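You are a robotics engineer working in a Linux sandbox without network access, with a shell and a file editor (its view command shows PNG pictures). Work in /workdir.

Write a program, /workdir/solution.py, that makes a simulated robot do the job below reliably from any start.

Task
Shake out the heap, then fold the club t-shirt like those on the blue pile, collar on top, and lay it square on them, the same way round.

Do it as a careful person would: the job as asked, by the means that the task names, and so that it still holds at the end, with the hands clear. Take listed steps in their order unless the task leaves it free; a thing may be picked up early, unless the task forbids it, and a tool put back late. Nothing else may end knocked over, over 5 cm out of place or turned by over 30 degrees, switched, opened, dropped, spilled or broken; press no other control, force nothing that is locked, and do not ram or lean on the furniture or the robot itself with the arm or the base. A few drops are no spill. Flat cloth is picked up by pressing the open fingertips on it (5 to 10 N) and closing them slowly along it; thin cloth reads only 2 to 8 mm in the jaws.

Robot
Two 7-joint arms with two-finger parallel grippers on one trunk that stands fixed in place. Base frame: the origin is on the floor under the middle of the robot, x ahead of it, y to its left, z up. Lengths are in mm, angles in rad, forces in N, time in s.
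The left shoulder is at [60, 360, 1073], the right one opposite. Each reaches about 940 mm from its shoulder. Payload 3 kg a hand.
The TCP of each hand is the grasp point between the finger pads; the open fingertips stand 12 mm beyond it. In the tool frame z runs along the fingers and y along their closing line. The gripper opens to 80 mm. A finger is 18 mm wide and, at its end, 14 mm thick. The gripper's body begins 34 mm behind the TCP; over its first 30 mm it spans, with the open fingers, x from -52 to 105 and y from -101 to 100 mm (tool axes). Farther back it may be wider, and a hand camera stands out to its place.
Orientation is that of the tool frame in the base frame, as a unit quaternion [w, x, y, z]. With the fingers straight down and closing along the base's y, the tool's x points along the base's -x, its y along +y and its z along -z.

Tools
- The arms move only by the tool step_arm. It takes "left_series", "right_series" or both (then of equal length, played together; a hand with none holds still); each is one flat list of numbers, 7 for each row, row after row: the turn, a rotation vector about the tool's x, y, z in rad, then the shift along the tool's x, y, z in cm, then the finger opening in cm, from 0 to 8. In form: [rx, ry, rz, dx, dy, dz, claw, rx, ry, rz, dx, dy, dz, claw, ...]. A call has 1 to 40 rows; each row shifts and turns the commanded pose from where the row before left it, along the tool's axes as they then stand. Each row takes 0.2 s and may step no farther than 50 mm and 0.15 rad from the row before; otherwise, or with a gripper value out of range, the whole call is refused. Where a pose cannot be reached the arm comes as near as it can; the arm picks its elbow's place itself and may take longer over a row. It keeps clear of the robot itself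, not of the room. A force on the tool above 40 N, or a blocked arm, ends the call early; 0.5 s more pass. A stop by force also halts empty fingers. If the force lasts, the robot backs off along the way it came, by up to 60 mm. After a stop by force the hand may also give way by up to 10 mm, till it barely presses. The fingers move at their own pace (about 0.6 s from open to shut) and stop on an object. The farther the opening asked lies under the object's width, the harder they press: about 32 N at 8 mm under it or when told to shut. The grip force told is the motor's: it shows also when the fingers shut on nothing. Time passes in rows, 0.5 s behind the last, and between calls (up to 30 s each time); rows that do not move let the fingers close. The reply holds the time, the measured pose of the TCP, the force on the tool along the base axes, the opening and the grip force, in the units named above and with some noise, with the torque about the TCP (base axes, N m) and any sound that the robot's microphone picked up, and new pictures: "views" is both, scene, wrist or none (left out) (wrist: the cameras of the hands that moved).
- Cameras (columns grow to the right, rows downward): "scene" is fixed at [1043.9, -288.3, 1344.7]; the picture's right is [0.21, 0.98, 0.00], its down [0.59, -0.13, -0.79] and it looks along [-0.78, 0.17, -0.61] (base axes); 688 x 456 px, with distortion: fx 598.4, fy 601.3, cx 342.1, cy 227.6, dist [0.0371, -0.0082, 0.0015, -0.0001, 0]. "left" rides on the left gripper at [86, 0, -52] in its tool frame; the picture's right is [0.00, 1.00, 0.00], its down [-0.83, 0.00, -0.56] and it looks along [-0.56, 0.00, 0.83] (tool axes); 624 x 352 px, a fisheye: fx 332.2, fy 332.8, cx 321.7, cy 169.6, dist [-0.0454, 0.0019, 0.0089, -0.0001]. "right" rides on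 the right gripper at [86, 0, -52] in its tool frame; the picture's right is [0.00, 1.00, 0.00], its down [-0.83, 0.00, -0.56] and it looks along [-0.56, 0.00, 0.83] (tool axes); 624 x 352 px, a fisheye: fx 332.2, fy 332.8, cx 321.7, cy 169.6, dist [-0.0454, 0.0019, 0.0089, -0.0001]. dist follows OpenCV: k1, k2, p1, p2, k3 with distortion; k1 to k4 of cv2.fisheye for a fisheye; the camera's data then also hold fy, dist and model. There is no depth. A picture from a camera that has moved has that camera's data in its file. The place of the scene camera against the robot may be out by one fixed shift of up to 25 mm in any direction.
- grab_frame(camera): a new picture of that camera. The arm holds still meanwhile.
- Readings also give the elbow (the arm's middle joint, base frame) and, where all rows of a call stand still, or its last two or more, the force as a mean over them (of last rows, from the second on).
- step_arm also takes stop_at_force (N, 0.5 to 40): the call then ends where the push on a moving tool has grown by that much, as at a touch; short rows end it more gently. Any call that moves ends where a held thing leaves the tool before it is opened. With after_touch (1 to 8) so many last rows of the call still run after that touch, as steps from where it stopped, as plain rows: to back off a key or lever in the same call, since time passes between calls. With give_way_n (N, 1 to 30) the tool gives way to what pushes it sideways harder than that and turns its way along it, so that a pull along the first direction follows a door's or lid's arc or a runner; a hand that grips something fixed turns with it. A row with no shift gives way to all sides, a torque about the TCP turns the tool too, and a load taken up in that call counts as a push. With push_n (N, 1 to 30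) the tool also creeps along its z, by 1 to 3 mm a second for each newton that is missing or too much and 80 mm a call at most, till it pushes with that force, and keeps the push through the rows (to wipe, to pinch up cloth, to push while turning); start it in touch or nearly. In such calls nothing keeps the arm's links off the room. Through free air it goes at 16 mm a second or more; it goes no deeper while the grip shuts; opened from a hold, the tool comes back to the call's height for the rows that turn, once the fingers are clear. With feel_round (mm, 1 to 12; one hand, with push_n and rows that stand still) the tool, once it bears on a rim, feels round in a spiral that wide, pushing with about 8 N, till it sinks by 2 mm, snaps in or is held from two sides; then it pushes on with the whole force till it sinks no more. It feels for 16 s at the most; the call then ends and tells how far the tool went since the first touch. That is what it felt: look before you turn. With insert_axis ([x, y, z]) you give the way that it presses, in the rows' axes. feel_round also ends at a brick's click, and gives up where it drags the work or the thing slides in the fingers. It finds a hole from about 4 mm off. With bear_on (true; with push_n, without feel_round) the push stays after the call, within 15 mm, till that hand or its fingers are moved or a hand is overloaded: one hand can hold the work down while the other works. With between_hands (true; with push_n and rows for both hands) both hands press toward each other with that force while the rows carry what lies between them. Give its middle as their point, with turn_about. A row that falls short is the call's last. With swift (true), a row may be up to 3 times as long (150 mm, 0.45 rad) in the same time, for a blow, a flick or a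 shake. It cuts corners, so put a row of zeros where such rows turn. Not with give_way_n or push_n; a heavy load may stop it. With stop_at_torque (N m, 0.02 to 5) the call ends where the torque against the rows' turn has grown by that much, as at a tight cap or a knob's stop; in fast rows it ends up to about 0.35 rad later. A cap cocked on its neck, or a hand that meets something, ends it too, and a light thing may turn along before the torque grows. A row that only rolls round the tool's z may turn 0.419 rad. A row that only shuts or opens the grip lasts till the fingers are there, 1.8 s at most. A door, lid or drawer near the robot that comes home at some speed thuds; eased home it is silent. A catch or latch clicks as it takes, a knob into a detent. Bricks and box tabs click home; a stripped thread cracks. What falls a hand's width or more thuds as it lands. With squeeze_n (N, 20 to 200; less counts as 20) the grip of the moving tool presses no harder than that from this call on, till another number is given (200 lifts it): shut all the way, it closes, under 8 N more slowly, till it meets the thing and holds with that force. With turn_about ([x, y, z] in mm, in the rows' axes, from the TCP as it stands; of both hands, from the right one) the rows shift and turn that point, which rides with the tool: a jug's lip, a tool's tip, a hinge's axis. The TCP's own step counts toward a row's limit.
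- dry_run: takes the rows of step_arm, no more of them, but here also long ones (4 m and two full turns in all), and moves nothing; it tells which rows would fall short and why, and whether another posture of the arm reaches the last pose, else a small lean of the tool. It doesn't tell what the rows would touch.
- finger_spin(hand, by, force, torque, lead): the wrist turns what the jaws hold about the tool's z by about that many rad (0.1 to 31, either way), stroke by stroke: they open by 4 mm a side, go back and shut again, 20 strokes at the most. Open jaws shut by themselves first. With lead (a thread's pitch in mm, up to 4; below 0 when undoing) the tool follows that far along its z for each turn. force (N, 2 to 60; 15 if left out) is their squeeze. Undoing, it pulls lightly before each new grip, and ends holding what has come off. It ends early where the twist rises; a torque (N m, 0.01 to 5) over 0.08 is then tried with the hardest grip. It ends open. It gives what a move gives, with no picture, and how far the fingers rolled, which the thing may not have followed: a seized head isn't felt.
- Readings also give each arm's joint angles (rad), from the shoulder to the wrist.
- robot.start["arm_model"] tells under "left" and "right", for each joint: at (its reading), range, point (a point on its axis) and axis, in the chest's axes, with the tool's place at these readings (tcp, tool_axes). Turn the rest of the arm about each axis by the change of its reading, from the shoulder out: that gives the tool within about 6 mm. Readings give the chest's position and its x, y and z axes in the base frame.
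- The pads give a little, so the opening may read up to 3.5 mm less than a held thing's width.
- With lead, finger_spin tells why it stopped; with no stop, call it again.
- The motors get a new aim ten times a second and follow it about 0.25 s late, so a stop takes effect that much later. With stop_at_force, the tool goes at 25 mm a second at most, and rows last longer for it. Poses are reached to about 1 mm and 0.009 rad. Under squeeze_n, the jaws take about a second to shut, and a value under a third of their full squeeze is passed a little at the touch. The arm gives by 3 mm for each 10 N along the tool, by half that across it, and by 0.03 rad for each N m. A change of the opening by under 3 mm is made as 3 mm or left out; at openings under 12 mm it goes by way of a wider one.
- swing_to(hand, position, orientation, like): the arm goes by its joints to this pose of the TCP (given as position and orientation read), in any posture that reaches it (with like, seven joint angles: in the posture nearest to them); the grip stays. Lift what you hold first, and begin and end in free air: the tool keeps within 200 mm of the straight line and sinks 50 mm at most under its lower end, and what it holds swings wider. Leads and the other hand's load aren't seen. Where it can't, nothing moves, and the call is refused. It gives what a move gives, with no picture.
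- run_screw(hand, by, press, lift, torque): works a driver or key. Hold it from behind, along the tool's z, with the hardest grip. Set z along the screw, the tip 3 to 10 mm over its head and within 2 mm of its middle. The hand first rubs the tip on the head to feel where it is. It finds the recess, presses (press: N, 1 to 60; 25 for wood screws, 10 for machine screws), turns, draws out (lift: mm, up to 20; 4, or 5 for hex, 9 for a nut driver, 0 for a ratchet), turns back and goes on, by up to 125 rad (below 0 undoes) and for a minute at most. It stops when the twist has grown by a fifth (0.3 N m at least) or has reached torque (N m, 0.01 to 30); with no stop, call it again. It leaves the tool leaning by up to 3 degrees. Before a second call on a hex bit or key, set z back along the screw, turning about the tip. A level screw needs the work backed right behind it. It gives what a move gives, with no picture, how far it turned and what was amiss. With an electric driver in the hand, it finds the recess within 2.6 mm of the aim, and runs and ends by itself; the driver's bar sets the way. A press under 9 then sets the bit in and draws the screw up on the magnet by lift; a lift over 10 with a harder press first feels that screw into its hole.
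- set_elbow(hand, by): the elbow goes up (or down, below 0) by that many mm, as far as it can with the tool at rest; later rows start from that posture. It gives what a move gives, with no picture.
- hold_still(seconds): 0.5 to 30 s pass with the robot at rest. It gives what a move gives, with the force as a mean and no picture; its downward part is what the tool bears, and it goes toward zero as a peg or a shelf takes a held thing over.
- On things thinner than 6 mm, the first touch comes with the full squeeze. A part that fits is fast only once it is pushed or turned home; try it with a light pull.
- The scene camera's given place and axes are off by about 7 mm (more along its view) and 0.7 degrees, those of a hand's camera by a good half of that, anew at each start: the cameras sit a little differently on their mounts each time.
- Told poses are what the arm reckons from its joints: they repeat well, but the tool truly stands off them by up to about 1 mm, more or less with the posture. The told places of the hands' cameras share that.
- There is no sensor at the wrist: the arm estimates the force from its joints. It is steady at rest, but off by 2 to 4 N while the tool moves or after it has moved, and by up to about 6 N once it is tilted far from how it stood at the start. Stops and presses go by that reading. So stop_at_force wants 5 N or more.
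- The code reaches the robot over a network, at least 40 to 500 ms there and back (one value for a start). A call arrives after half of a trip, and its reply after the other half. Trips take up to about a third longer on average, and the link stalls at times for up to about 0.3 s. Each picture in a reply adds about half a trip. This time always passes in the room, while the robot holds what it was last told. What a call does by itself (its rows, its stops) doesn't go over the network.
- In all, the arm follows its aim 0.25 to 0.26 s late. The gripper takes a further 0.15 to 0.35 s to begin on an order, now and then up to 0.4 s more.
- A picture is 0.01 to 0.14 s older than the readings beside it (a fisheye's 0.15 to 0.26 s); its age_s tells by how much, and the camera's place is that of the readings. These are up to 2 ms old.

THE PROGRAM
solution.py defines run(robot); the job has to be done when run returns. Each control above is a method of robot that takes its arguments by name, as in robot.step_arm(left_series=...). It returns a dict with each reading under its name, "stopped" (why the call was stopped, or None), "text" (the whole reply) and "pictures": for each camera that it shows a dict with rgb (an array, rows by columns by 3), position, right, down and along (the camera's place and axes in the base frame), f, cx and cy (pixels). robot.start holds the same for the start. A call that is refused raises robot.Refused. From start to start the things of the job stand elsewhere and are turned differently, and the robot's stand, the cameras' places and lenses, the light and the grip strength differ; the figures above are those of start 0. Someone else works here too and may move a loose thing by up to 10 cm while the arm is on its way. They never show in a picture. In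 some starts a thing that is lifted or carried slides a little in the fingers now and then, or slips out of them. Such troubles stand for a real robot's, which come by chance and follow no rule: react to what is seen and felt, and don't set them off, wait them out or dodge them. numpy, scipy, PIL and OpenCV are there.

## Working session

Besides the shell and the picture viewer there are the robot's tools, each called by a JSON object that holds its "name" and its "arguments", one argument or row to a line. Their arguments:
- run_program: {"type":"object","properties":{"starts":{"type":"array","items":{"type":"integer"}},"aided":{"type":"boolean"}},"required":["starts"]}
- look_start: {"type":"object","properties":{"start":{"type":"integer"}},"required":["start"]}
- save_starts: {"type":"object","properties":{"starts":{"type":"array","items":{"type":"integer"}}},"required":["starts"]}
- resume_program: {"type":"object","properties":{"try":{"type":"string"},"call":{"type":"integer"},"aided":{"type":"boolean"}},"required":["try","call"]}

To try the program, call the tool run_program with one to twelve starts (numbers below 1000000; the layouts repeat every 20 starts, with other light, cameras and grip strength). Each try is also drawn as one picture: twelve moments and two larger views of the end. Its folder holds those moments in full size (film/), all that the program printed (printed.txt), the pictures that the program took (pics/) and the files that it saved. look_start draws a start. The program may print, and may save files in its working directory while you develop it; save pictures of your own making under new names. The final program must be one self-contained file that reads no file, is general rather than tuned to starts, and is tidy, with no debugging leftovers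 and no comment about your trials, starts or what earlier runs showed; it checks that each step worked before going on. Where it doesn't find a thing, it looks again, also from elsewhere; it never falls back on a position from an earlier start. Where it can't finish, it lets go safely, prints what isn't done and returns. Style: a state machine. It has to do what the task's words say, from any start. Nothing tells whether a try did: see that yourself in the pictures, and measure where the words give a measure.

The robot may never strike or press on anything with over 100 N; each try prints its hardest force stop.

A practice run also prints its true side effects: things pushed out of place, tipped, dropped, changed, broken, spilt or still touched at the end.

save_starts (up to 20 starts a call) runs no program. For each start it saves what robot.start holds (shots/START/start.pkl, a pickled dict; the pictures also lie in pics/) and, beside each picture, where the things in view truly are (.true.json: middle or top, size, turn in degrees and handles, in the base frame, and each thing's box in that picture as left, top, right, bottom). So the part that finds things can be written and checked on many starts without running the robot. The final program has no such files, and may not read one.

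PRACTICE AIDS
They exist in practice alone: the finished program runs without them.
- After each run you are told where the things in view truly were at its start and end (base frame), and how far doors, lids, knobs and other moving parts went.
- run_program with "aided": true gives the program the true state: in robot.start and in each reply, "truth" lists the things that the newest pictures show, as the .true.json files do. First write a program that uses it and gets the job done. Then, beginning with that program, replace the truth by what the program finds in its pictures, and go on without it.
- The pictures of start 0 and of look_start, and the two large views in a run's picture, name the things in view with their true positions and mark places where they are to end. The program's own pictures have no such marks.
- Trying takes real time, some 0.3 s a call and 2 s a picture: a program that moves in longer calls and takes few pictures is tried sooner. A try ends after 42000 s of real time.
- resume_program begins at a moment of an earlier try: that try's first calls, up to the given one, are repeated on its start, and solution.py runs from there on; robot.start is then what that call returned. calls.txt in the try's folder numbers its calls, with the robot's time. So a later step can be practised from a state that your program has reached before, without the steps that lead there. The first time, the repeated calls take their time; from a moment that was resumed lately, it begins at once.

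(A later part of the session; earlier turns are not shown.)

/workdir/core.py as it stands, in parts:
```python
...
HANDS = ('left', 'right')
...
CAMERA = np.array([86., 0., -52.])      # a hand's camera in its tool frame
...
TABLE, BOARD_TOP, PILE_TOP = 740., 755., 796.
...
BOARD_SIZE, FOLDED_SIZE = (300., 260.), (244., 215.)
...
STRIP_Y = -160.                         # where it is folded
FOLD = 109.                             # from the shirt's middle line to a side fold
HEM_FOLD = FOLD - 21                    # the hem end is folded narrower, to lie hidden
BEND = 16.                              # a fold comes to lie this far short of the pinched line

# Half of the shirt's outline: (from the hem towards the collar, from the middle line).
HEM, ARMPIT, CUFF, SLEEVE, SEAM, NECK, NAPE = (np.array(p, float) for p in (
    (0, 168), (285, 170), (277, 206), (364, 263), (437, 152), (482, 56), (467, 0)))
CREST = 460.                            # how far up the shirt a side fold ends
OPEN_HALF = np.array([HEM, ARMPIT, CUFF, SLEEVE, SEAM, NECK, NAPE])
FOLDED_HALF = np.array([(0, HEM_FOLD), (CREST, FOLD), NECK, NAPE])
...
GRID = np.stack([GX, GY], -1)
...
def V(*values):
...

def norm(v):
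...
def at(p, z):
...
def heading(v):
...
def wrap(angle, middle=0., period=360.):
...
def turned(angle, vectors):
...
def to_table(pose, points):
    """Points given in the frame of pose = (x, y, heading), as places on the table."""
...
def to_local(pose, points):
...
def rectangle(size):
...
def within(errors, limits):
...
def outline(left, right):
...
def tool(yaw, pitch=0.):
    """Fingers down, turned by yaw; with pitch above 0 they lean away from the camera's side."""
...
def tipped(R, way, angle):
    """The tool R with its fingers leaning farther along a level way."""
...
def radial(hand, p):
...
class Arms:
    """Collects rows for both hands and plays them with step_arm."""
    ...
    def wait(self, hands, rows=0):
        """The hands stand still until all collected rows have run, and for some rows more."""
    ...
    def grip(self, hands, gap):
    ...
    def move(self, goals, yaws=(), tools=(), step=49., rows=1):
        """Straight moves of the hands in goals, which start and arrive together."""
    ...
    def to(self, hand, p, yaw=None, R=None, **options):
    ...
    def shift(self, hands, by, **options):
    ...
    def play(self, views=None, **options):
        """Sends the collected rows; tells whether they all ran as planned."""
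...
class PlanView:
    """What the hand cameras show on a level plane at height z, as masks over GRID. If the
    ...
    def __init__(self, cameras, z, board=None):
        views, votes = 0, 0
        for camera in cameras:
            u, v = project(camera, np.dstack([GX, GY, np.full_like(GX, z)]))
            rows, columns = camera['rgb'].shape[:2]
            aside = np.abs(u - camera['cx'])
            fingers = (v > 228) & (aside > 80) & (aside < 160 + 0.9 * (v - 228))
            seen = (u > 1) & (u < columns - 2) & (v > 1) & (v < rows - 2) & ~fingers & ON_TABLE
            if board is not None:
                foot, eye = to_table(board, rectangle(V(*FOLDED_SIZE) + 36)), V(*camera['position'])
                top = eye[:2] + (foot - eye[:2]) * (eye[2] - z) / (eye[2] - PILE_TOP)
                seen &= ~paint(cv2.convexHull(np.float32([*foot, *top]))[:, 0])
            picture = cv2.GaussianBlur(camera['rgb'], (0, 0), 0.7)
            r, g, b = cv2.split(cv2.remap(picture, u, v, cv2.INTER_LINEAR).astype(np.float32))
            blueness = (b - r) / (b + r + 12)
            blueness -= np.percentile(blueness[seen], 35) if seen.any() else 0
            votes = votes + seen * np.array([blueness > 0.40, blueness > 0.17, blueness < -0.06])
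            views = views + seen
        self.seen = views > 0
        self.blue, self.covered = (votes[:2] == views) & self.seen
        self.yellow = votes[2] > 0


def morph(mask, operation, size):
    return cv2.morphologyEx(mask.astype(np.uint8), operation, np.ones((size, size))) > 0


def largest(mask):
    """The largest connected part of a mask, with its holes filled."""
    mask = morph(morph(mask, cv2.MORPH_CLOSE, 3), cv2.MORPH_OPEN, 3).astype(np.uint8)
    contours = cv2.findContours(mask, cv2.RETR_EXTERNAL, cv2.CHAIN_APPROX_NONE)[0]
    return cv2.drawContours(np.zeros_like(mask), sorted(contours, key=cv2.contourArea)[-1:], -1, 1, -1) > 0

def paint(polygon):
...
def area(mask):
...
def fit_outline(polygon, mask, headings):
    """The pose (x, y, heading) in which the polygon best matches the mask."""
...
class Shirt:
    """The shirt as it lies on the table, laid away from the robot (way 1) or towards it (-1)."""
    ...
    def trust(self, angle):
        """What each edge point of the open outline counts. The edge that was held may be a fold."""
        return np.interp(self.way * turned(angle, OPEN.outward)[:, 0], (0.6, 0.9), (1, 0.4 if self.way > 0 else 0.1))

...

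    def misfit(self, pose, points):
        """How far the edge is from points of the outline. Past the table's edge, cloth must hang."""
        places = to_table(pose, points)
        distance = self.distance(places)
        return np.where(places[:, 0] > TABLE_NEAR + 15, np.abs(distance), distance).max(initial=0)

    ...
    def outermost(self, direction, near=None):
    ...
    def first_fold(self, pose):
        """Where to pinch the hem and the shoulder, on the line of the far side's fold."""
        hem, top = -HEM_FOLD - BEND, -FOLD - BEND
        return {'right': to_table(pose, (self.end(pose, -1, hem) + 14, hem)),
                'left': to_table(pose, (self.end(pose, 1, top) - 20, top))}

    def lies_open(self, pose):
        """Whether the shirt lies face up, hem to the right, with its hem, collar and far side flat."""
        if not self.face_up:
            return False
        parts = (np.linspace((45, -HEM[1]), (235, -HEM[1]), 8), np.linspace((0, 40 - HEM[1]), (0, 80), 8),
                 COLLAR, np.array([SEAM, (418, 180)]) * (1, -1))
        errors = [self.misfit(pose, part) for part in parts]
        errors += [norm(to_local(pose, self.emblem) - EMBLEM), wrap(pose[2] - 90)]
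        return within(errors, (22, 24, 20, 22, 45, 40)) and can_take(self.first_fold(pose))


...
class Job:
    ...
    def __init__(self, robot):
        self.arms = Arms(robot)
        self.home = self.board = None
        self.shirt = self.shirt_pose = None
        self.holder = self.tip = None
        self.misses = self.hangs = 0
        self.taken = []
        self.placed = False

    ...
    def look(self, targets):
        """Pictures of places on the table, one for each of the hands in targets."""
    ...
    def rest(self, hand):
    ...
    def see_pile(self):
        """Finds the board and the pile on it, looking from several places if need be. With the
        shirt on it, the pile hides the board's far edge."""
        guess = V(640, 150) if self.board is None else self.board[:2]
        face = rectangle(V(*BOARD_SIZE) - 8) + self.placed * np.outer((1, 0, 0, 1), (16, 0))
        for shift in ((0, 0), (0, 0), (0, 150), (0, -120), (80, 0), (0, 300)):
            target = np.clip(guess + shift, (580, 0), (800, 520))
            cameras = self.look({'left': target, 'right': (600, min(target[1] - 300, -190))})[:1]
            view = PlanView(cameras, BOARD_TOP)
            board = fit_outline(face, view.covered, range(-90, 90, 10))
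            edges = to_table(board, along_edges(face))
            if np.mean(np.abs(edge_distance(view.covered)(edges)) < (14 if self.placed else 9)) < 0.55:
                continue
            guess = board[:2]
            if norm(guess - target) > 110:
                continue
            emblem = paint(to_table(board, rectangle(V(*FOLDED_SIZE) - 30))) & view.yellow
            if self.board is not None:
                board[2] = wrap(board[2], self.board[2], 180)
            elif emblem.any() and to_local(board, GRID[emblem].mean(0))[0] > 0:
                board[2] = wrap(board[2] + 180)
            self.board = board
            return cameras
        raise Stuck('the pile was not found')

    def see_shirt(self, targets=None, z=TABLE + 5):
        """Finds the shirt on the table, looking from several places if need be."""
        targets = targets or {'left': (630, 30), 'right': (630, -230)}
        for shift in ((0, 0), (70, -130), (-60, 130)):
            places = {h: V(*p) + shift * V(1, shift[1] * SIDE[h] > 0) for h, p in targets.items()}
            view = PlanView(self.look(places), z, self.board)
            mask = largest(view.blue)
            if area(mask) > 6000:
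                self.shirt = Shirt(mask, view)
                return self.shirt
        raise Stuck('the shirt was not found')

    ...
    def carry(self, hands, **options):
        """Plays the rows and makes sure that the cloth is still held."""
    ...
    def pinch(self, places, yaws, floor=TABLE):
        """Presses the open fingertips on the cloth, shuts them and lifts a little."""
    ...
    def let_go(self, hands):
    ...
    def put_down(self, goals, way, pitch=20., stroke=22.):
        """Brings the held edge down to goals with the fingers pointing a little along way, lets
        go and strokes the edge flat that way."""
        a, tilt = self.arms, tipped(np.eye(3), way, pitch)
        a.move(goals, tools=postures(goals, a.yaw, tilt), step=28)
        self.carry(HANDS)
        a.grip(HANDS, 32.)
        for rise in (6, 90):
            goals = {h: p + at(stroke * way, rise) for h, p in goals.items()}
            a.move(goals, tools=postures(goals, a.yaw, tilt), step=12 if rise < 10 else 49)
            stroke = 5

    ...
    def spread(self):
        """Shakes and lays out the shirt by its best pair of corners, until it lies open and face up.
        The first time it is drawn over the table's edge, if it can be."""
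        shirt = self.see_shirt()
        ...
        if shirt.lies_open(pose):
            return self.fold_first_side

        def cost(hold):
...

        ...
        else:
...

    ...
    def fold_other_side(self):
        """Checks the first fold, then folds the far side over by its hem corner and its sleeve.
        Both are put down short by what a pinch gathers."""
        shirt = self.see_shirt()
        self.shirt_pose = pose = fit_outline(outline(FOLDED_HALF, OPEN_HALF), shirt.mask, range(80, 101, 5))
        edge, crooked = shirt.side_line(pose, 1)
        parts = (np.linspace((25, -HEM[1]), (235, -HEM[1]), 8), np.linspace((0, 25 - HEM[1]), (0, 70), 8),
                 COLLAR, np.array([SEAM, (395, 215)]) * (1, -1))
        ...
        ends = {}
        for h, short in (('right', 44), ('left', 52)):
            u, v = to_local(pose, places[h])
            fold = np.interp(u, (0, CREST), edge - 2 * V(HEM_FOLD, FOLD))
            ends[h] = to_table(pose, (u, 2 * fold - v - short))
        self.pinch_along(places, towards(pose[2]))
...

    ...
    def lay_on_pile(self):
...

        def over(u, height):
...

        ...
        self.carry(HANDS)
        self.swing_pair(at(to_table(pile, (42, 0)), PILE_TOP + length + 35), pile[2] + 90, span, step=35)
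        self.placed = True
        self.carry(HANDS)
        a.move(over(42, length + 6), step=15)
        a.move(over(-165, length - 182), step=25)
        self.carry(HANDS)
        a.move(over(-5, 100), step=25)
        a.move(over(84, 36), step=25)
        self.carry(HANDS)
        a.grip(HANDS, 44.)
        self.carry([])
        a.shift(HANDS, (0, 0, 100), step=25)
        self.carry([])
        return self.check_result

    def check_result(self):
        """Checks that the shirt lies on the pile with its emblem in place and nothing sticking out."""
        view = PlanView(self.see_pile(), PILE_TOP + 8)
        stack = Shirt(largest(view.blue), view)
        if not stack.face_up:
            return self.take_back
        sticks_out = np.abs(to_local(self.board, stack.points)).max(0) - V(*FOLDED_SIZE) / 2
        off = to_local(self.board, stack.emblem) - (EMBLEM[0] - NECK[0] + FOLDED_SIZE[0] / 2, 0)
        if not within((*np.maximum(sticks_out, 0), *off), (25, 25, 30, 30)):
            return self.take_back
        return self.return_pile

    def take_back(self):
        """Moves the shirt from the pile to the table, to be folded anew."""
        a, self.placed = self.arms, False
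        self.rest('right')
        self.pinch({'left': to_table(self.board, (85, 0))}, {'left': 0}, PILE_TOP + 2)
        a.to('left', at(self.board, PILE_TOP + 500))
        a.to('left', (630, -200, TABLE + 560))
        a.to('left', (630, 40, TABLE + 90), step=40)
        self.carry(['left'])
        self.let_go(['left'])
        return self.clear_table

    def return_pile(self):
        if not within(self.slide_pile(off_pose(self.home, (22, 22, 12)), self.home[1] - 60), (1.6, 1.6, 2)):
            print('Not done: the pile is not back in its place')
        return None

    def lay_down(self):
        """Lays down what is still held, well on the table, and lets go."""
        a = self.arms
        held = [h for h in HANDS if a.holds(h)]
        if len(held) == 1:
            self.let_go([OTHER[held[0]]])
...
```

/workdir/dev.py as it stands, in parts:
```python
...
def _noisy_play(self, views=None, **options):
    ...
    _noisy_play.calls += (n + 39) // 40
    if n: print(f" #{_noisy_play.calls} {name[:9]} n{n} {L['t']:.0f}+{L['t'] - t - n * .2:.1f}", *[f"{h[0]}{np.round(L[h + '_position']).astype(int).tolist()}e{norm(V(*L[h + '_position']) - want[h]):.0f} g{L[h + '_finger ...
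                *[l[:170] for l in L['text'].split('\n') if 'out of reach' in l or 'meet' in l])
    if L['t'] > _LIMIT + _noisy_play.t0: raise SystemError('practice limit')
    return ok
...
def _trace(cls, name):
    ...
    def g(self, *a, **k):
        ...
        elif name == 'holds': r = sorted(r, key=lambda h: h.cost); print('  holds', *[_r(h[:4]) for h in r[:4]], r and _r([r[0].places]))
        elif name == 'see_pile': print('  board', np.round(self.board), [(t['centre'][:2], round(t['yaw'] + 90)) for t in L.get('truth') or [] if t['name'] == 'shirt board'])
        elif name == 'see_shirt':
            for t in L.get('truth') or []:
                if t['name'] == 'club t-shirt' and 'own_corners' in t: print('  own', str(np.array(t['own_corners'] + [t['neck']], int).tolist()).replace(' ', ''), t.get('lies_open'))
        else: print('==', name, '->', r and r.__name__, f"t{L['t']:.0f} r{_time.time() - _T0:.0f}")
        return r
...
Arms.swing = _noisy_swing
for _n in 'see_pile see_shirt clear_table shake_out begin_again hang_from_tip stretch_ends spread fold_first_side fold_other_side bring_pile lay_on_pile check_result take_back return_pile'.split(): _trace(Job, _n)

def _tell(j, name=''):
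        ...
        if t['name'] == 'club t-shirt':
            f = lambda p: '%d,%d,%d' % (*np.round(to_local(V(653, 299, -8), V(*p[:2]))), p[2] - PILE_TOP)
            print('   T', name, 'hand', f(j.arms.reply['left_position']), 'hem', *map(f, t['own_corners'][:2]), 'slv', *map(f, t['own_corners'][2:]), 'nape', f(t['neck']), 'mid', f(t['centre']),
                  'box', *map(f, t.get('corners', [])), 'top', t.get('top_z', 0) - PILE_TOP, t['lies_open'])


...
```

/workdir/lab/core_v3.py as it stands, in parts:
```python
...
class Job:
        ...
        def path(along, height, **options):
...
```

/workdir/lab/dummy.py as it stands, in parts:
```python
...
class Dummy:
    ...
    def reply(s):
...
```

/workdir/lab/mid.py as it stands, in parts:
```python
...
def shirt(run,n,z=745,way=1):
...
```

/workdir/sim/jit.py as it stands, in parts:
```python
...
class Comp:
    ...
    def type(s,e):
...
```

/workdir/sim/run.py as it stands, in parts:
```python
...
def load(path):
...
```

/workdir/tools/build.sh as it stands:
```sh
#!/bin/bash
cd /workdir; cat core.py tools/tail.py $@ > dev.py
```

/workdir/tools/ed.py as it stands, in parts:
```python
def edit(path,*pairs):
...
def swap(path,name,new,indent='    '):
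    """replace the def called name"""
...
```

```bash
cd /workdir; cat lab/zk.py; cat lab/ck.py; head -c 1500 runs/017_start7/calls.txt; sed -n 1,44p runs/017_start7/printed.txt | cut -c1-200
```

```text
import sys,types; sys.path[:0]=['/workdir','/workdir/lab']
import core as m, numpy as np
from dummy import Dummy
V=m.V
for board in [(648,302,-9),(605,306,0),(640,316,-16),(566,297,0),(660,300,5)]:
    r=Dummy(); j=m.Job(r); a=j.arms
    j.look({'left':(600,300),'right':(600,-190)})
    pose=V(580,-385,90); mask=m.paint(m.to_table(pose,m.outline(m.FOLDED_HALF,m.FOLDED_HALF)))
    j.shirt=m.Shirt(mask,types.SimpleNamespace(yellow=mask&False)); j.shirt_pose=pose; j.board=V(*board); r.log.clear()
    row=a.row; L=[]
    def row2(h,p,R): row(h,p,R); L.append((h,p.round(),np.degrees(np.arccos(-R[2,2])).round(),(R[:,2]).round(2)))
    a.row=row2
    try: j.lay_on_pile(); a.play()
    except Exception as e: print('EXC',e)
    print(board,*r.log, 'q', np.round(r.H['right'].q,1), np.round(r.H['left'].q,1))
    if board[0]==648:
        for h in m.HANDS: print(h,*[f'{x[1].astype(int).tolist()}{x[2]:.0f}'.replace(' ','') for x in L if x[0]==h][::3])
    r.log.clear(); j.look({'left':(600,300),'right':(600,-190)})
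    try: j.take_back(); a.play()
    except Exception as e: print('EXC',e)
    print('   back',*r.log)
import sys,types; sys.path[:0]=['/workdir','/workdir/lab']
import dev as m, numpy as np
from dummy import Dummy
V=m.V
for board in [(649,298,-8)]:
    r=Dummy(); j=m.Job(r); a=j.arms
    j.look({'left':(600,300),'right':(600,-190)})
    pose=V(545,-400,90); mask=m.paint(m.to_table(pose,m.outline(m.FOLDED_HALF,m.FOLDED_HALF)))
    j.shirt=m.Shirt(mask,types.SimpleNamespace(yellow=mask&False)); j.shirt_pose=pose; j.board=V(*board); r.log.clear()
    j.lay_on_pile(); m.closeups(j); print(*r.log)
1 2.5 s step_arm
2 4.3 s swing_to
3 10.7 s step_arm
4 14.0 s step_arm
5 15.9 s swing_to
6 21.9 s step_arm
7 25.6 s step_arm
8 28.8 s step_arm
9 30.5 s swing_to
10 39.2 s step_arm
11 42.7 s step_arm
12 45.8 s step_arm
13 53.8 s step_arm
14 65.8 s step_arm
15 69.3 s step_arm
16 72.3 s step_arm
17 78.8 s step_arm
18 81.1 s step_arm
19 91.3 s step_arm
20 94.5 s step_arm
21 98.0 s step_arm
22 100.8 s step_arm
23 105.3 s step_arm
24 110.1 s step_arm
25 116.3 s step_arm
26 120.0 s step_arm
27 122.8 s step_arm
28 125.6 s step_arm
29 131.1 s step_arm
30 136.5 s step_arm
31 146.9 s step_arm
32 150.1 s step_arm
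33 152.5 s step_arm
34 155.8 s step_arm
35 161.5 s step_arm
36 170.5 s step_arm
37 180.3 s step_arm
38 182.9 s step_arm
39 185.3 s step_arm
40 188.4 s step_arm
41 194.2 s step_arm
42 198.8 s step_arm
43 200.8 s swing_to
44 202.2 s swing_to
45 212.3 s step_arm
46 219.1 s step_arm
47 224.1 s step_arm
48 230.6 s step_arm
49 233.6 s step_arm
50 238.4 s step_arm
51 240.2 s swing_to
52 243.1 s step_arm
53 248.3 s step_arm
54 252.7 s step_arm
55 255.3 s step_arm
56 258.9 s step_arm
57 265.3 s step_arm
58 268.9 s step_arm
59 272.9 s step_arm
60 276.7 s step_arm
61 280.2 s step_arm
62 285.8 s step_arm
63 288.2 s swing_to
64 294.9 s step_arm
65 298.7 s step_arm
66 305.7 s step_arm
67 309.3 s step_arm
 #1 look n8 2+0.9 l[550,150,1213]e0 g79.9 q-0.0,0.1,1.6 r[509,-190,1212]e1 g79.9 q0.3,0.1,1.6 
  swing left [ 0.41  0.03 -0.03  1.64  0.07  1.65  0.38]
  board [679. 184.  10.] []
 #3 push n27 11+1.0 l[711,162,829]e3 g79.9 q0.0,-0.3,1.3 r[400,-370,1120]e0 g79.9 q0.0,0.0,1.3 
 #4 look n12 14+0.9 l[542,301,1212]e1 g79.9 q-0.1,0.0,1.6 r[510,-190,1213]e1 g79.9 q0.3,0.1,1.6 
  swing left [-0.16 -0.11  0.26  1.8   0.05  1.65  0.09]
  board [647. 299.  26.] []
 #6 push n25 22+1.0 l[582,238,830]e1 g79.9 q0.3,-0.7,0.9 r[400,-370,1120]e0 g79.9 q0.0,0.0,1.3 
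 #7 look n15 26+0.7 l[527,403,1213]e1 g79.9 q0.2,0.0,1.6 r[509,-190,1213]e0 g79.9 q0.3,0.1,1.6 
  board [624. 388.   7.] []
== clear_table -> shake_out t26 r87
 #8 look n9 29+1.4 l[540,30,1212]e1 g79.9 q0.6,-0.0,1.7 r[539,-230,1213]e0 g79.9 q0.2,0.1,1.6 
  swing left [0.31 0.2  0.3  1.44 0.05 1.68 0.6 ]
  own [[702,-225,742],[626,-243,741],[604,-122,741],[682,-293,743],[530,-167,741]] 0.17
 #10 shake_out n13 39+6.1 l[401,370,1119]e1 g79.9 q-0.1,-0.0,1.2 r[624,-227,872]e1 g3.0 q0.2,-0.1,0.6 
 #11 shake_out n12 43+1.1 r[630,60,1241]e1 g3.0 q0.4,-0.2,1.5 
 #12 shake n9 46+1.3 r[630,61,1241]e1 g3.0 q0.4,-0.2,1.5 
 #13 look n33 54+1.4 l[539,30,1213]e0 g79.9 q0.3,0.0,1.7 r[540,-230,1214]e1 g79.9 q0.4,0.1,1.6 
  own [[624,-59,760],[624,-126,767],[518,-61,741],[691,-52,746],[521,-109,741]] 0.23
== shake_out -> hang_from_tip t54 r630
 #14 pinch n26 66+6.8 l[682,-74,774]e1 g4.1 q0.4,-0.5,1.0 r[401,-369,1120]e1 g79.9 q0.2,0.1,1.3 
 #15 hang_from n14 69+0.7 l[630,-110,1370]e0 g3.8 q0.4,-0.2,1.1 
 #16 shake n9 72+1.2 l[630,-110,1370]e1 g3.8 q0.4,-0.2,1.1 
 #17 hang_from n25 79+1.5 l[802,198,831]e2 g3.8 q0.3,-0.3,1.0 
== hang_from_tip -> stretch_ends t79 r1097
 #18 look n7 81+0.9 r[540,-179,1212]e1 g79.9 q0.5,0.1,1.6 
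  own [[551,-28,744],[690,-275,742],[585,-165,743],[796,218,826],[644,50,752]] 0.43
 #19 pinch n17 91+6.8 l[801,199,830]e1 g3.8 q0.3,-0.3,1.0 r[692,-249,774]e1 g2.7 q0.1,-0.1,0.6 
 #20 hang n10 94+1.2 l[480,115,1130]e1 g3.8 q0.5,0.1,1.2 r[480,-335,1130]e0 g2.7 q0.0,0.0,1.2 
 #21 hang n5 98+2.5 l[480,172,1131]e13 g3.8 q0.4,0.1,1.2 r[480,-391,1130]e14 g2.7 q-0.0,-0.0,1.2 in row 5 (left hand): the force on the tool changed by as much
 #22 shake n10 101+0.8 l[481,164,1131]e1 g3.8 q0.4,0.1,1.2 r[480,-384,1130]e1 g2.7 q-0.0,-0.0,1.2 
 #23 put_down n19 105+0.7 l[776,163,766]e2 g3.8 q0.1,-0.5,0.3 r[775,-384,766]e2 g2.7 q0.0,0.0,0.2 
== stretch_ends -> spread t105 r1547
 #24 look n17 110+1.4 l[540,30,1212]e1 g79.9 q0.3,0.0,1.7 r[539,-231,1213]e1 g79.7 q0.2,0.1,1.6 
  own [[602,-144,751],[780,-404,750],[475,-206,748],[785,133,774],[586,46,742]] 0.62
  fit [ 914. -310.  132.] down share 0.58
  holds [31,sleeve,True,right] [72,shoulder,False,right] [82,shoulder,True,right] [101,sleeve,False,right] [{r:[780,-385],l:[495,-202]}]
 #25 pinch n16 116+3.0 l[495,-202,774]e1 g3.0 q0.3,-0.4,0.8 r[781,-386,776]e2 g3.8 q0.0,-0.1,0.8 
 #26 hang n14 120+0.9 l[480,109,1276]e2 g3.0 q0.5,0.1,1.6 r[480,-218,1276]e1 g3.5 q0.1,0.0,1.6 
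 #27 hang n6 123+1.6 l[480,148,1276]e47 g3.0 q0.4,0.1,1.6 r[480,-258,1275]e47 g3.5 q0.1,0.0,1.6 in row 4 (left hand): the force on the tool changed by as much
 #28 shake n10 126+0.8 l[479,140,1276]e1 g3.0 q0.4,0.1,1.6 r[478,-251,1276]e2 g3.5 q0.1,0.0,1.6 
 #29 put_down n23 131+0.9 l[835,138,764]e2 g3.0 q0.2,-0.5,0.5 r[789,-249,765]e2 g3.5 q-0.1,-0.0,0.3 
== spread -> spread t131 r1892
 #30 look n19 136+1.6 l[539,31,1212]e1 g79.7 q0.2,0.1,1.7 r[539,-230,1213]e1 g79.9 q0.2,0.1,1.6 
```

```bash
cd /workdir; grep -n -B6 -A10 set_elbow runs/015_start4/solution.py | cut -c1-200 | tail -50; cat runs/015_start4/printed.txt | cut -c1-220 | tail -30; cat runs/014_start4/printed.txt | cut -c1-220 | grep -i -n elbow
```

```text
1123-        q = np.array(a.reply[h + '_joint angles']); q[0] += q[2] - q3; q[2] = q3
1124-        a.reply = robot.swing_to(hand=h, position=p.tolist(), orientation=[w, x, y, z], like=q.tolist()); say(f'swing {h} {q3}')
1125-    for q3 in (0.7, 0.2, -0.2, 0.3, 0.0):
1126-        reset('right', q3)
1127-    for q3 in (-0.6, 0, 0.5, 0):
1128-        reset('left', q3)
1129:    a.reply = robot.set_elbow(hand='right', by=-10); say('elbow down')
1130-    reset('right', 0.2); reset('right', 0.2)
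1131-    j.rest('right'); a.play(); say(' rest')
1132-    reset('right', 0.5); reset('right', 0.1)
1133:    a.reply = robot.set_elbow(hand='right', by=100); say('elbow up')
look 1.9 l [539,30,1212] el[179,289,1368] q[0.48,0.18,0.09,1.44,0.09,1.67,0.58] r [540,-230,1212] el[114,-343,1395] q[0.08,-0.08,0.16,1.77,0.06,1.64,0.24] 
swing right 0.7 4.0 l [539,30,1212] el[179,289,1369] q[0.48,0.18,0.09,1.44,0.09,1.67,0.58] r [540,-230,1213] el[112,-329,1394] q[-0.44,-0.1,0.65,1.76,0.1,1.64,0.2] 
swing right 0.2 5.8 l [539,30,1212] el[179,289,1369] q[0.48,0.18,0.09,1.44,0.09,1.67,0.58] r [540,-230,1213] el[114,-342,1395] q[0.03,-0.08,0.21,1.77,0.06,1.64,0.23] 
swing right -0.2 7.4 l [539,30,1212] el[179,289,1369] q[0.48,0.18,0.09,1.44,0.09,1.67,0.58] r [539,-230,1213] el[115,-347,1395] q[0.27,-0.08,-0.02,1.77,0.04,1.64,0.25] 
swing right 0.3 8.9 l [539,30,1212] el[179,289,1369] q[0.48,0.18,0.09,1.44,0.09,1.67,0.58] r [539,-230,1213] el[114,-342,1395] q[0.04,-0.08,0.19,1.77,0.06,1.64,0.24] 
swing right 0.0 10.3 l [539,30,1212] el[179,289,1369] q[0.48,0.18,0.09,1.44,0.09,1.67,0.58] r [540,-230,1213] el[115,-346,1395] q[0.23,-0.08,0.01,1.77,0.05,1.64,0.25] 
swing left -0.6 12.4 l [539,30,1212] el[166,264,1367] q[1.04,0.22,-0.56,1.43,0.21,1.69,0.5] r [539,-230,1213] el[115,-346,1395] q[0.22,-0.08,0.02,1.77,0.05,1.64,0.25] 
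swing left 0 14.3 l [540,31,1212] el[179,285,1368] q[0.56,0.19,-0.0,1.44,0.1,1.68,0.57] r [539,-230,1213] el[115,-346,1395] q[0.22,-0.08,0.02,1.77,0.05,1.64,0.25] 
swing left 0.5 16.1 l [539,30,1212] el[191,303,1367] q[0.13,0.21,0.51,1.44,0.01,1.68,0.64] r [540,-230,1213] el[115,-346,1395] q[0.22,-0.08,0.02,1.77,0.05,1.64,0.25] 
swing left 0 17.8 l [540,30,1213] el[179,286,1368] q[0.54,0.19,0.03,1.43,0.1,1.68,0.57] r [539,-230,1213] el[115,-346,1395] q[0.22,-0.08,0.02,1.77,0.05,1.64,0.25] 
elbow down 20.3 l [540,30,1213] el[180,286,1368] q[0.54,0.19,0.03,1.43,0.1,1.68,0.57] r [540,-230,1213] el[106,-294,1390] q[-1.0,-0.21,1.12,1.76,0.21,1.66,0.1] 
swing right 0.2 22.8 l [540,30,1213] el[180,286,1368] q[0.54,0.19,0.03,1.43,0.1,1.68,0.57] r [539,-230,1212] el[114,-338,1394] q[-0.14,-0.08,0.37,1.77,0.08,1.64,0.22] 
swing right 0.2 24.1 l [540,30,1213] el[180,286,1368] q[0.54,0.19,0.03,1.43,0.1,1.68,0.57] r [539,-230,1213] el[115,-342,1394] q[0.05,-0.08,0.18,1.76,0.06,1.64,0.23] 
 rest 26.7 l [539,30,1213] el[179,286,1368] q[0.54,0.19,0.03,1.44,0.1,1.68,0.57] r [401,-369,1120] el[-78,-354,1369] q[-0.04,-0.69,0.01,2.58,0.0,1.25,-0.03] 
swing right 0.5 28.9 l [539,30,1213] el[179,286,1368] q[0.54,0.19,0.03,1.44,0.1,1.68,0.57] r [400,-370,1120] el[-71,-282,1362] q[-0.38,-0.73,0.29,2.58,0.2,1.27,-0.22] 
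swing right 0.1 30.1 l [539,30,1213] el[179,286,1368] q[0.54,0.19,0.03,1.44,0.1,1.68,0.57] r [400,-371,1120] el[-75,-309,1366] q[-0.25,-0.71,0.19,2.58,0.13,1.26,-0.15] 
elbow up 31.2 l [539,30,1213] el[180,286,1368] q[0.54,0.19,0.03,1.43,0.1,1.68,0.57] r [400,-370,1120] el[-75,-309,1366] q[-0.26,-0.71,0.19,2.58,0.13,1.26,-0.15] 
14:elbow up 46.2 l [539,31,1210] el[162,260,1367] q[1.14,0.22,-0.67,1.45,0.22,1.68,0.48] r [542,-230,1210] el[116,-340,1394] q[-0.04,-0.08,0.27,1.76,0.06,1.64,0.23] 
23:left_elbow: [162.3, 
24:elbow down 48.4 l [539,31,1210] el[162,260,1367] q[1.14,0.22,-0.67,1.45,0.22,1.68,0.48] r [542,-230,1210] el[108,-292,1389] q[-1.04,-0.21,1.17,1.76,0.21,1.66,0.1] 
25:elbow up 50.2 l [539,31,1210] el[162,260,1367] q[1.14,0.22,-0.67,1.45,0.22,1.68,0.48] r [542,-230,1209] el[114,-329,1394] q[-0.47,-0.09,0.68,1.76,0.1,1.64,0.2] 
35:left_elbow: [162.3
47:left_elbow: [161.8, 2
```

```bash
cd /workdir; python3 - <<'E'
import sys; sys.path.insert(0,'tools')
from ed import *
edit('core.py',
'''FOLD = 109.                             # from the shirt's middle line to a side fold
HEM_FOLD = FOLD - 21                    # the hem end is folded narrower, to lie hidden
BEND = 16.                              # a fold comes to lie this far short of the pinched line
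''','''FOLD = 110.                             # from the shirt's middle line to a side fold
HEM_FOLD = FOLD - 12                    # the hem end is folded narrower, to lie hidden
''',
'(1, 0.4 if self.way > 0 else 0.1))','(1, 0.25))',
'''    def misfit(self, pose, points):''','''    def centred(self, pose):
        """The pose turned a little about the hem, so that its middle line runs between the neck's tips."""
        tips = [self.outermost(turned(pose[2], (1, 0.2 * side)), to_table(pose, NECK * (1, side))) for side in (1, -1)]
        return pose + (0, 0, np.clip(heading(to_local(pose, np.mean(tips, 0))), -1.5, 1.5))

    def misfit(self, pose, points):''',
'''        """Where to pinch the hem and the shoulder, on the line of the far side's fold."""
        hem, top = -HEM_FOLD - BEND, -FOLD - BEND
''','''        """Where to pinch the hem and the shoulder: just outside the line of the far side's fold."""
        pose, hem, top = self.centred(pose), -HEM_FOLD - 2, -FOLD - 7
''',
'''        self.misses = self.hangs = 0
''','''        self.misses = self.hangs = 0
        self.way = 1
''',
'self.shirt = Shirt(mask, view)','self.shirt = Shirt(mask, view, self.way)',
'''        a, tilt = self.arms, tipped(np.eye(3), way, pitch)
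''','''        a, tilt, self.way = self.arms, tipped(np.eye(3), way, pitch), way[0]
''',
'''        self.shirt_pose = pose = fit_outline(outline(FOLDED_HALF, OPEN_HALF), shirt.mask, range(80, 101, 5))
''','''        pose = fit_outline(outline(FOLDED_HALF, OPEN_HALF), shirt.mask, range(80, 101, 5))
        self.shirt_pose = pose = shirt.centred(pose)
''',
'''(('right', 44), ('left', 52))''','''(('right', 58), ('left', 74))''',
'''            fold = np.interp(u, (0, CREST), edge - 2 * V(HEM_FOLD, FOLD))
''','''            fold = np.interp(u, (0, CREST), (edge - 3 * V(HEM_FOLD, FOLD)) / 2)
''',
'''        """Checks the first fold, then folds the far side over by its hem corner and its sleeve.
        Both are put down short by what a pinch gathers."""''','''        """Checks the first fold, then folds the far side over by its hem corner and its sleeve, making
        up for half of the first fold's error. Both are put down short by what pinch and bend take."""''',
'''PILE_TOP + length + 35), pile[2] + 90, span, step=35)''','''PILE_TOP + length + 35), pile[2] + 90, span, step=35)''',
'''        a.move(over(42, length + 6), step=15)
        a.move(over(-165, length - 182), step=25)
        self.carry(HANDS)
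        a.move(over(-5, 100), step=25)
        a.move(over(84, 36), step=25)
        self.carry(HANDS)
        a.grip(HANDS, 44.)
        self.carry([])
        a.shift(HANDS, (0, 0, 100), step=25)
        self.carry([])
        return self.check_result
''','''        a.move(over(40, length + 6), step=15)
        a.move(over(-185, length - 200), step=25)
        self.carry(HANDS)
        for u, height in ((-90, 185), (10, 110), (82, 36)):
            a.move(over(u, height), step=25)
        self.carry(HANDS)
        a.grip(HANDS, 44.)
        a.shift(HANDS, (0, 0, 100), step=25)
        return self.check_result
''',
'at(to_table(pile, (42, 0))','at(to_table(pile, (40, 0))')
swap('core.py','check_result','''
    def check_result(self):
        """Checks that the shirt lies on the pile with its emblem in place and square, and nothing sticking out."""
        cameras = self.look({'left': self.board[:2], 'right': (600, -190)})[:1]
        blue = GRID[largest(PlanView(cameras, PILE_TOP + 12).blue)]
        emblem = PlanView(cameras, PILE_TOP + 32).emblem(self.board)
        if not len(blue) or emblem is None:
            return self.take_back
        sticks_out = np.abs(to_local(self.board, blue)).max(0) - V(*FOLDED_SIZE) / 2
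        if not within((*np.maximum(sticks_out, 0), *(emblem - (-28, 0, 0))), (22, 22, 24, 24, 14)):
            return self.take_back
        return self.return_pile
''')
swap('core.py','take_back','''
    def take_back(self):
        """The right hand moves the shirt from the pile to the table, to be folded anew."""
        a = self.arms
        self.rest('left')
        for spot in ((-55, -35), (10, -70), (-85, 30)):
            place = to_table(self.board, spot)
            try:
                self.pinch({'right': place}, {'right': heading(radial('right', place))}, PILE_TOP + 5)
            except Lost:
                self.let_go(['right'])
                continue
            a.shift(['right'], (-40, -40, 480))
            a.to('right', (620, -40, TABLE + 500))
            a.to('right', (610, -310, TABLE + 50), step=40)
            self.carry(['right'])
            self.let_go(['right'])
            break
        self.placed, self.shirt = False, None
        self.see_pile()
        return self.clear_table
''')
edit('core.py','''        self.yellow = votes[2] > 0

''','''        self.yellow = votes[2] > 0

    def emblem(self, board):
        """The middle of the emblem on top of the pile and how far it is turned, in the board's frame."""
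        mask = morph(self.yellow & paint(to_table(board, rectangle(V(*FOLDED_SIZE) - 30))), cv2.MORPH_OPEN, 2)
        if area(mask) < 250:
            return None
        points = to_local(board, GRID[mask])
        wings = np.linalg.eigh(np.cov(points.T))[1][:, 1]
        return V(*points.mean(0), wrap(heading(wings) - 90, period=180))

''',
'''            emblem = paint(to_table(board, rectangle(V(*FOLDED_SIZE) - 30))) & view.yellow
''','''            emblem = view.emblem(board)
''',
'''            elif emblem.any() and to_local(board, GRID[emblem].mean(0))[0] > 0:''','''            elif emblem is not None and emblem[0] > 0:''')
E
cd lab; python3 mid.py | cut -c1-110; cat > chk.py <<'E'
from mid import *
for run,n,prev in (('017_start7',88,81),('017_start9',98,91),('018_start9',None,0),('019_start9',None,0),('020_start9',101,0),('017_start9',91,91),('017_start7',81,81)):
    import glob
    if n is None:
        n=[int(f[-12:-9]) for f in sorted(glob.glob(f'/workdir/runs/{run}/pics/*_left.png')) if abs(load(f)['position'][2]-1280)<12 and abs(load(f)['along'][2]+.92)<.02][0]
    pr,pn=(run,prev) if prev else ('017_start9',91)
    c=[load(f'/workdir/runs/{pr}/pics/{pn:03d}_left.png')]
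    board=m.fit_outline(m.rectangle(m.V(*m.BOARD_SIZE)-8),m.PlanView(c,m.BOARD_TOP).covered,range(-90,90,10))
    c=[load(f'/workdir/runs/{run}/pics/{n:03d}_left.png')]
    L=m.to_local(board,m.GRID[m.largest(m.PlanView(c,m.PILE_TOP+12).blue)]); e=m.PlanView(c,m.PILE_TOP+32).emblem(board)
    print(run,n,board.round(),'cam',np.round(c[0]['position']),'max',L.max(0).round(),'min',L.min(0).round(),'emblem',e is not None and e.round())
E
python3 chk.py
```

```text
017_start7 46 [ 729. -298.  107.] up tips [480, 54] [478, -58] emb [314, 5] the shirt is not where it should b
017_start7 -54 [ 584. -329.   90.] dn tips [472, 66] [473, -47] emb False far [-166, -167, -169, -169, -208, -
017_start7 -63 [ 593. -328.   90.] up tips [481, 56] [476, -59] emb [319, -10] far [-172, -168, -168, -168, -1
017_start7 -69 [ 562. -388.   86.] dn tips [475, 64] [479, -51] emb False far [-165, -169, -171, -171, -201, -
017_start9 47 [ 701. -292.  105.] up tips [483, 49] [472, -64] emb [318, 1] far [-160, -160, -167, -173, -202,
017_start9 -55 [ 566. -333.   89.] dn tips [467, 65] [473, -46] emb False far [-166, -169, -169, -170, -211, -
017_start9 -65 [ 567. -330.   93.] dn tips [475, 56] [475, -58] emb False far [-163, -167, -171, -173, -207, -
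017_start9 -74 [ 592. -323.   92.] up tips [483, 62] [478, -52] emb [320, -18] far [-172, -169, -169, -168, -1
017_start9 -79 [ 528. -393.   86.] dn tips [481, 53] [482, -56] emb False far [-166, -169, -172, -170, -202, -
011_start1 69 [ 657. -280.   91.] dn tips [448, 97] [448, -18] emb False far [-169, -166, -169, -177, -111, -5
011_start1 77 [ 709. -266.   85.] up tips [470, 53] [477, -61] emb [311, 23] far [-144, -136, -127, -134, -126
011_start1 85 [ 601. -325.   90.] up tips [480, 58] [482, -56] emb [319, 2] far [-155, -158, -160, -160, -194,
011_start1 112 [ 602. -318.   91.] up tips [480, 51] [481, -62] emb [317, -4] far [-162, -167, -170, -171, -21
011_start1 119 [ 712. -278.   93.] up tips [477, 50] [480, -64] emb [319, -9] far [-151, -147, -156, -158, -17
011_start1 -69 [ 653. -278.   90.] dn tips [446, 94] [447, -21] emb False far [-173, -170, -172, -181, -111, -
011_start1 -77 [ 710. -265.   85.] up tips [469, 54] [477, -60] emb [310, 24] far [-143, -135, -128, -133, -12
011_start1 -85 [ 591. -324.   89.] up tips [479, 53] [482, -61] emb [318, -5] far [-164, -168, -168, -168, -20
011_start1 -112 [ 602. -319.   90.] up tips [480, 54] [481, -59] emb [317, -2] far [-162, -166, -169, -169, -2
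011_start1 -119 [ 694. -279.   91.] up tips [477, 42] [482, -72] emb [319, -19] far [-168, -162, -169, -170, -
017_start7 88 [627. 297.  -7.] cam [ 460.  296. 1284.] max [147. 105.] min [-122. -122.] emblem [-18.  -2.   6.]
017_start9 98 [649. 298.  -8.] cam [ 483.  298. 1281.] max [154. 110.] min [-120. -102.] emblem [-21.   9.   2.]
018_start9 92 [649. 298.  -8.] cam [ 472.  303. 1281.] max [  45. -190.] min [-166. -629.] emblem [-50.   5.   0.]
019_start9 92 [649. 298.  -8.] cam [ 472.  303. 1281.] max [  45. -190.] min [-166. -629.] emblem [-50.   5.   0.]
020_start9 101 [649. 298.  -8.] cam [ 485.  298. 1281.] max [127. 100.] min [-121. -107.] emblem [-12.   9.   7.]
017_start9 91 [649. 298.  -8.] cam [ 472.  303. 1281.] max [  45. -190.] min [-167. -629.] emblem [-50.   5.   1.]
017_start7 81 [627. 297.  -7.] cam [ 458.  297. 1283.] max [  73. -189.] min [-144. -648.] emblem [-43.   6.   2.]
```

```bash
cd /workdir; python3 - <<'E'
import json
for s in range(20):
    T=json.load(open(f'shots/{s}/pics/000_scene.true.json'))['things']; 
    for c in ('left','right'):
        try: T+=json.load(open(f'shots/{s}/pics/000_{c}.true.json'))['things']
        except Exception: pass
    b=[t for t in T if t['name']=='shirt board']; h=[t for t in T if t['name']=='club t-shirt']
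    print(s,b and (b[0]['centre'][:2],b[0]['yaw']+90),h and (h[0]['centre'],h[0]['top_z']))
E
cat > tools/tail.py <<'E'


# ================================================================ practice only
import sys as _sys, time as _time
_T0 = _time.time(); _LIMIT = int(__import__('os').environ.get('LIM', 300))
_play = Arms.play
def _tell(L, board, name=''):
    for t in L.get('truth') or []:
        if t['name'] == 'shirt board': board = V(*t['centre'][:2], t['yaw'] + 90)
    for t in L.get('truth') or []:
        if t['name'] == 'club t-shirt' and 'own_corners' in t:
            f = lambda p: '%d,%d,%d' % (*np.round(to_local(board, V(*p[:2]))), p[2] - PILE_TOP)
            print('   T', name, 'hand', f(L['left_position']), 'hem', *map(f, t['own_corners'][:2]), 'slv', *map(f, t['own_corners'][2:]), 'nape', f(t['neck']), 'mid', f(t['centre']),
                  'box', *map(f, t.get('corners', [])), 'top', t.get('top_z', 0) - PILE_TOP)
def _noisy_play(self, views=None, **options):
    want = {h: self.pose[h][0] for h in HANDS if self.rows[h]}; n = max(map(len, self.rows.values())); t = self.reply['t']
    real = type(self.robot).__name__ == 'Robot'
    f = _sys._getframe(1); f = f if f.f_code.co_name != 'carry' else f.f_back; name = f.f_code.co_name
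    ok = _play(self, views or ('both' if real and name == 'lay_on_pile' else None), **options); L = self.reply
    _noisy_play.calls += (n + 39) // 40
    if n: print(f" #{_noisy_play.calls} {name[:9]} n{n} {L['t']:.0f}+{L['t'] - t - n * .2:.1f}", *[f"{h[0]}{np.round(L[h + '_position']).astype(int).tolist()}e{norm(V(*L[h + '_position']) - want[h]):.0f} g{L[h + '_finger_gap']:.1f} q{L[h + '_joint angles'][2]:.1f},{L[h + '_joint angles'][4]:.1f},{L[h + '_joint angles'][5]:.1f}".replace(', ', ',') for h in want], (L['stopped'] or '')[8:70],
                *[l[:170] for l in L['text'].split('\n') if 'out of reach' in l or 'meet' in l])
    if name in ('lay_on_pile', 'closeups') or _sys._getframe(2).f_code.co_name == 'check_result': _tell(L, _noisy_play.job.board)
    if L['t'] > _LIMIT + _noisy_play.t0: raise SystemError('practice limit')
    return ok
_noisy_play.calls = 0; _noisy_play.t0 = 0
Arms.play = _noisy_play
def _r(e): return str([np.round(x).astype(int).tolist() if isinstance(x, (float, np.floating, np.ndarray)) else {k[0]: np.round(v).astype(int).tolist() for k, v in x.items()} if isinstance(x, dict) else x for x in e]).replace(' ', '').replace("'", '')
def _trace(cls, name):
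    f = getattr(cls, name)
    def g(self, *a, **k):
        if cls is Job: _noisy_play.job = self
        if name in ('fold_first_side',): _noisy_play.t0 = int(__import__('os').environ.get('LIM', 150))
        r = f(self, *a, **k); L = self.arms.reply if cls is Job else None
        if name == 'locate': print('  fit', np.round(r), 'up' if self.face_up else 'down', 'share', round(self.share, 2))
        elif name == 'holds': r = sorted(r, key=lambda h: h.cost); print('  holds', *[_r(h[:4]) for h in r[:4]], r and _r([r[0].places]))
        elif name == 'see_pile': print('  board', np.round(self.board), [(t['centre'][:2], round(t['yaw'] + 90)) for t in L.get('truth') or [] if t['name'] == 'shirt board'])
        elif name == 'see_shirt':
            for t in L.get('truth') or []:
                if t['name'] == 'club t-shirt' and 'own_corners' in t: print('  own', str(np.array(t['own_corners'] + [t['neck']], int).tolist()).replace(' ', ''), t.get('lies_open'))
        else: print('==', name, '->', r and r.__name__, f"t{L['t']:.0f} r{_time.time() - _T0:.0f}")
        if name == 'return_pile': closeups(self)
        return r
    g.__name__ = name; setattr(cls, name, g)
def closeups(j):
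    a, b = j.arms, j.board; _noisy_play.t0 = 9999
    j.rest('right'); a.gap['left'] = 80.
    for cam, yaw, pitch in ((at(b, PILE_TOP + 330), -90, -34), (at(b[:2] + (-10, -300), PILE_TOP + 130), 90, 32), (at(b[:2] + (-230, 0), PILE_TOP + 200), 0, 12)):
        R = tool(yaw, pitch); a.to('left', cam - R @ CAMERA + (0, 0, 60), yaw, R); a.to('left', cam - R @ CAMERA, yaw, R); a.wait(['left'], 1); a.play(views='wrist')
_trace(Shirt, 'locate'); _trace(Shirt, 'holds')
_within = within
def within(errors, limits):
    r = _within(errors, limits); name = _sys._getframe(1).f_code.co_name; print('  check', name, r, np.round(errors).astype(int).tolist(), limits)
    return r if name in ('lies_open', 'return_pile') else _within(errors, (9 if name == 'check_result' else 1.5) * V(*limits))
_swing = Arms.swing
def _noisy_swing(self, hand, p, R, joints):
    _swing(self, hand, p, R, joints); _noisy_play.calls += 1; print('  swing', hand, np.round(self.reply[hand + '_joint angles'], 2))
Arms.swing = _noisy_swing
for _n in 'see_pile see_shirt clear_table shake_out begin_again hang_from_tip stretch_ends spread fold_first_side fold_other_side bring_pile lay_on_pile check_result take_back return_pile'.split(): _trace(Job, _n)
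E
tools/build.sh; python3 lab/zk.py
```

```text
0 ([636.0, 106.0], -16.0) ([621.0, -220.0, 775.0], 868.0)
1 ([654.0, 132.0], 26.0) ([639.0, -200.0, 775.0], 868.0)
2 ([599.0, 204.0], 1.0) ([621.0, -220.0, 775.0], 868.0)
3 ([664.0, 134.0], -12.0) ([639.0, -200.0, 775.0], 868.0)
4 ([682.0, 141.0], -13.0) ([621.0, -220.0, 775.0], 868.0)
5 ([646.0, 167.0], -16.0) ([639.0, -200.0, 775.0], 868.0)
6 ([634.0, 83.0], 14.0) ([639.0, -200.0, 775.0], 868.0)
7 ([678.0, 193.0], 9.0) ([621.0, -220.0, 775.0], 868.0)
8 [] ([621.0, -220.0, 775.0], 868.0)
9 ([649.0, 134.0], -25.0) ([639.0, -200.0, 775.0], 868.0)
10 ([679.0, 128.0], 25.0) ([639.0, -200.0, 775.0], 868.0)
11 ([654.0, 216.0], -9.0) ([639.0, -200.0, 775.0], 868.0)
12 ([655.0, 124.0], 21.0) ([639.0, -200.0, 775.0], 868.0)
13 ([614.0, 174.0], 0.0) ([621.0, -220.0, 775.0], 868.0)
14 ([641.0, 111.0], 22.0) ([639.0, -200.0, 775.0], 868.0)
15 ([635.0, 88.0], -5.0) ([621.0, -220.0, 775.0], 868.0)
16 ([633.0, 97.0], 17.0) ([639.0, -200.0, 775.0], 868.0)
17 ([630.0, 125.0], 16.0) ([639.0, -200.0, 775.0], 868.0)
18 ([645.0, 225.0], 13.0) ([621.0, -220.0, 775.0], 868.0)
19 ([676.0, 178.0], 20.0) ([639.0, -200.0, 775.0], 868.0)
(648, 302, -9) [n18 cl28@9 LOW740] [n14 cl26@13] [n15 cl24@9] [n15 cl22@6] [n15 cl23@8] [n5 cl45@3] q [ 0.8  1.  -0.1  1.1  0.1  0.5 -0.8] [ 0.   0.6 -0.   1.6  0.   0.9  1.4]
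left [529,288,1171]10 [588,251,1047]5 [647,215,923]1 [667,142,849]0 [667,73,812]0 [667,73,752]0 [667,58,804]0 [667,13,894]0 [667,-16,1004]0 [668,-46,1113]2 [668,-75,1223]16 [679,-18,1260]16 [694,82,1261]10 [700,177,1266]4 [703,273,1271]2 [702,357,1278]2 [701,383,1251]nan [650,391,1203]nan [599,399,1156]0 [547,407,1108]0 [496,415,1061]0 [517,412,1019]0 [573,403,981]0 [632,394,936]0 [686,385,891]0 [729,378,847]nan [743,376,857]nan [743,376,932]nan
right [507,-173,1172]10 [501,-123,1049]5 [495,-74,926]1 [493,4,852]7 [493,73,815]26 [493,73,755]26 [493,58,807]25 [493,13,897]26 [493,-16,1005]25 [492,-46,1114]26 [492,-75,1223]36 [510,-50,1260]35 [537,2,1261]27 [575,59,1266]23 [617,124,1271]23 [661,189,1278]40 [674,209,1251]42 [622,217,1203]28 [571,225,1156]21 [520,233,1108]19 [469,241,1061]20 [489,238,1019]20 [545,229,981]20 [605,220,936]20 [658,211,891]21 [701,204,847]27 [715,202,857]31 [715,202,932]32
EXC 'NoneType' object is not subscriptable
   back [n14 cl70@0] [n23 cl138@17] [n31 cl40@6 SHORT187] [n12 cl274@11]
(605, 306, 0) [n18 cl28@9 LOW740] [n14 cl26@13] [n16 cl23@10] [n15 cl22@7] [n15 cl23@10] [n5 cl24@2] q [ 0.8  1.  -0.1  1.1  0.2  0.6 -0.9] [-0.   0.4 -0.1  1.9  0.   0.8  1.5]
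EXC 'NoneType' object is not subscriptable
   back [n15 cl49@0] [n23 cl109@16] [n31 cl21@8 SHORT264] [n12 cl276@11]
(640, 316, -16) [n18 cl28@9 LOW740] [n14 cl26@13] [n15 cl24@9] [n15 cl23@10] [n15 cl23@7] [n5 cl32@2] q [ 0.8  1.  -0.1  1.1  0.1  0.6 -0.6] [ 0.   0.6 -0.   1.6  0.   0.9  1.3]
EXC 'NoneType' object is not subscriptable
   back [n14 cl61@0] [n24 cl120@17] [n31 cl19@6 SHORT191] [n12 cl288@11]
(566, 297, 0) [n18 cl28@9 LOW740] [n14 cl26@13] [n16 cl23@12] [n15 cl22@4] [n15 cl23@14] [n5 cl23@0] q [ 0.8  0.9 -0.1  1.2  0.3  0.7 -1. ] [ 0.   0.3 -0.1  2.1  0.   0.8  1.5]
EXC 'NoneType' object is not subscriptable
   back [n16 cl24@0] [n22 cl83@16] [n31 cl11@9 SHORT306] [n12 cl267@11]
(660, 300, 5) [n18 cl28@9 LOW740] [n14 cl26@13] [n17 cl23@9] [n15 cl22@9] [n15 cl23@7] [n5 cl63@0] q [ 0.8  1.1 -0.1  1.   0.2  0.2 -1.1] [-0.   0.5 -0.1  1.7  0.   0.9  1.6]
EXC 'NoneType' object is not subscriptable
   back [n17 cl84@0] [n23 cl160@15] [n30 cl66@6 SHORT191] [n12 cl274@11]/workdir/lab/zk.py:11: RuntimeWarning: invalid value encountered in arccos
  def row2(h,p,R): row(h,p,R); L.append((h,p.round(),np.degrees(np.arccos(-R[2,2])).round(),(R[:,2]).round(2)))
```

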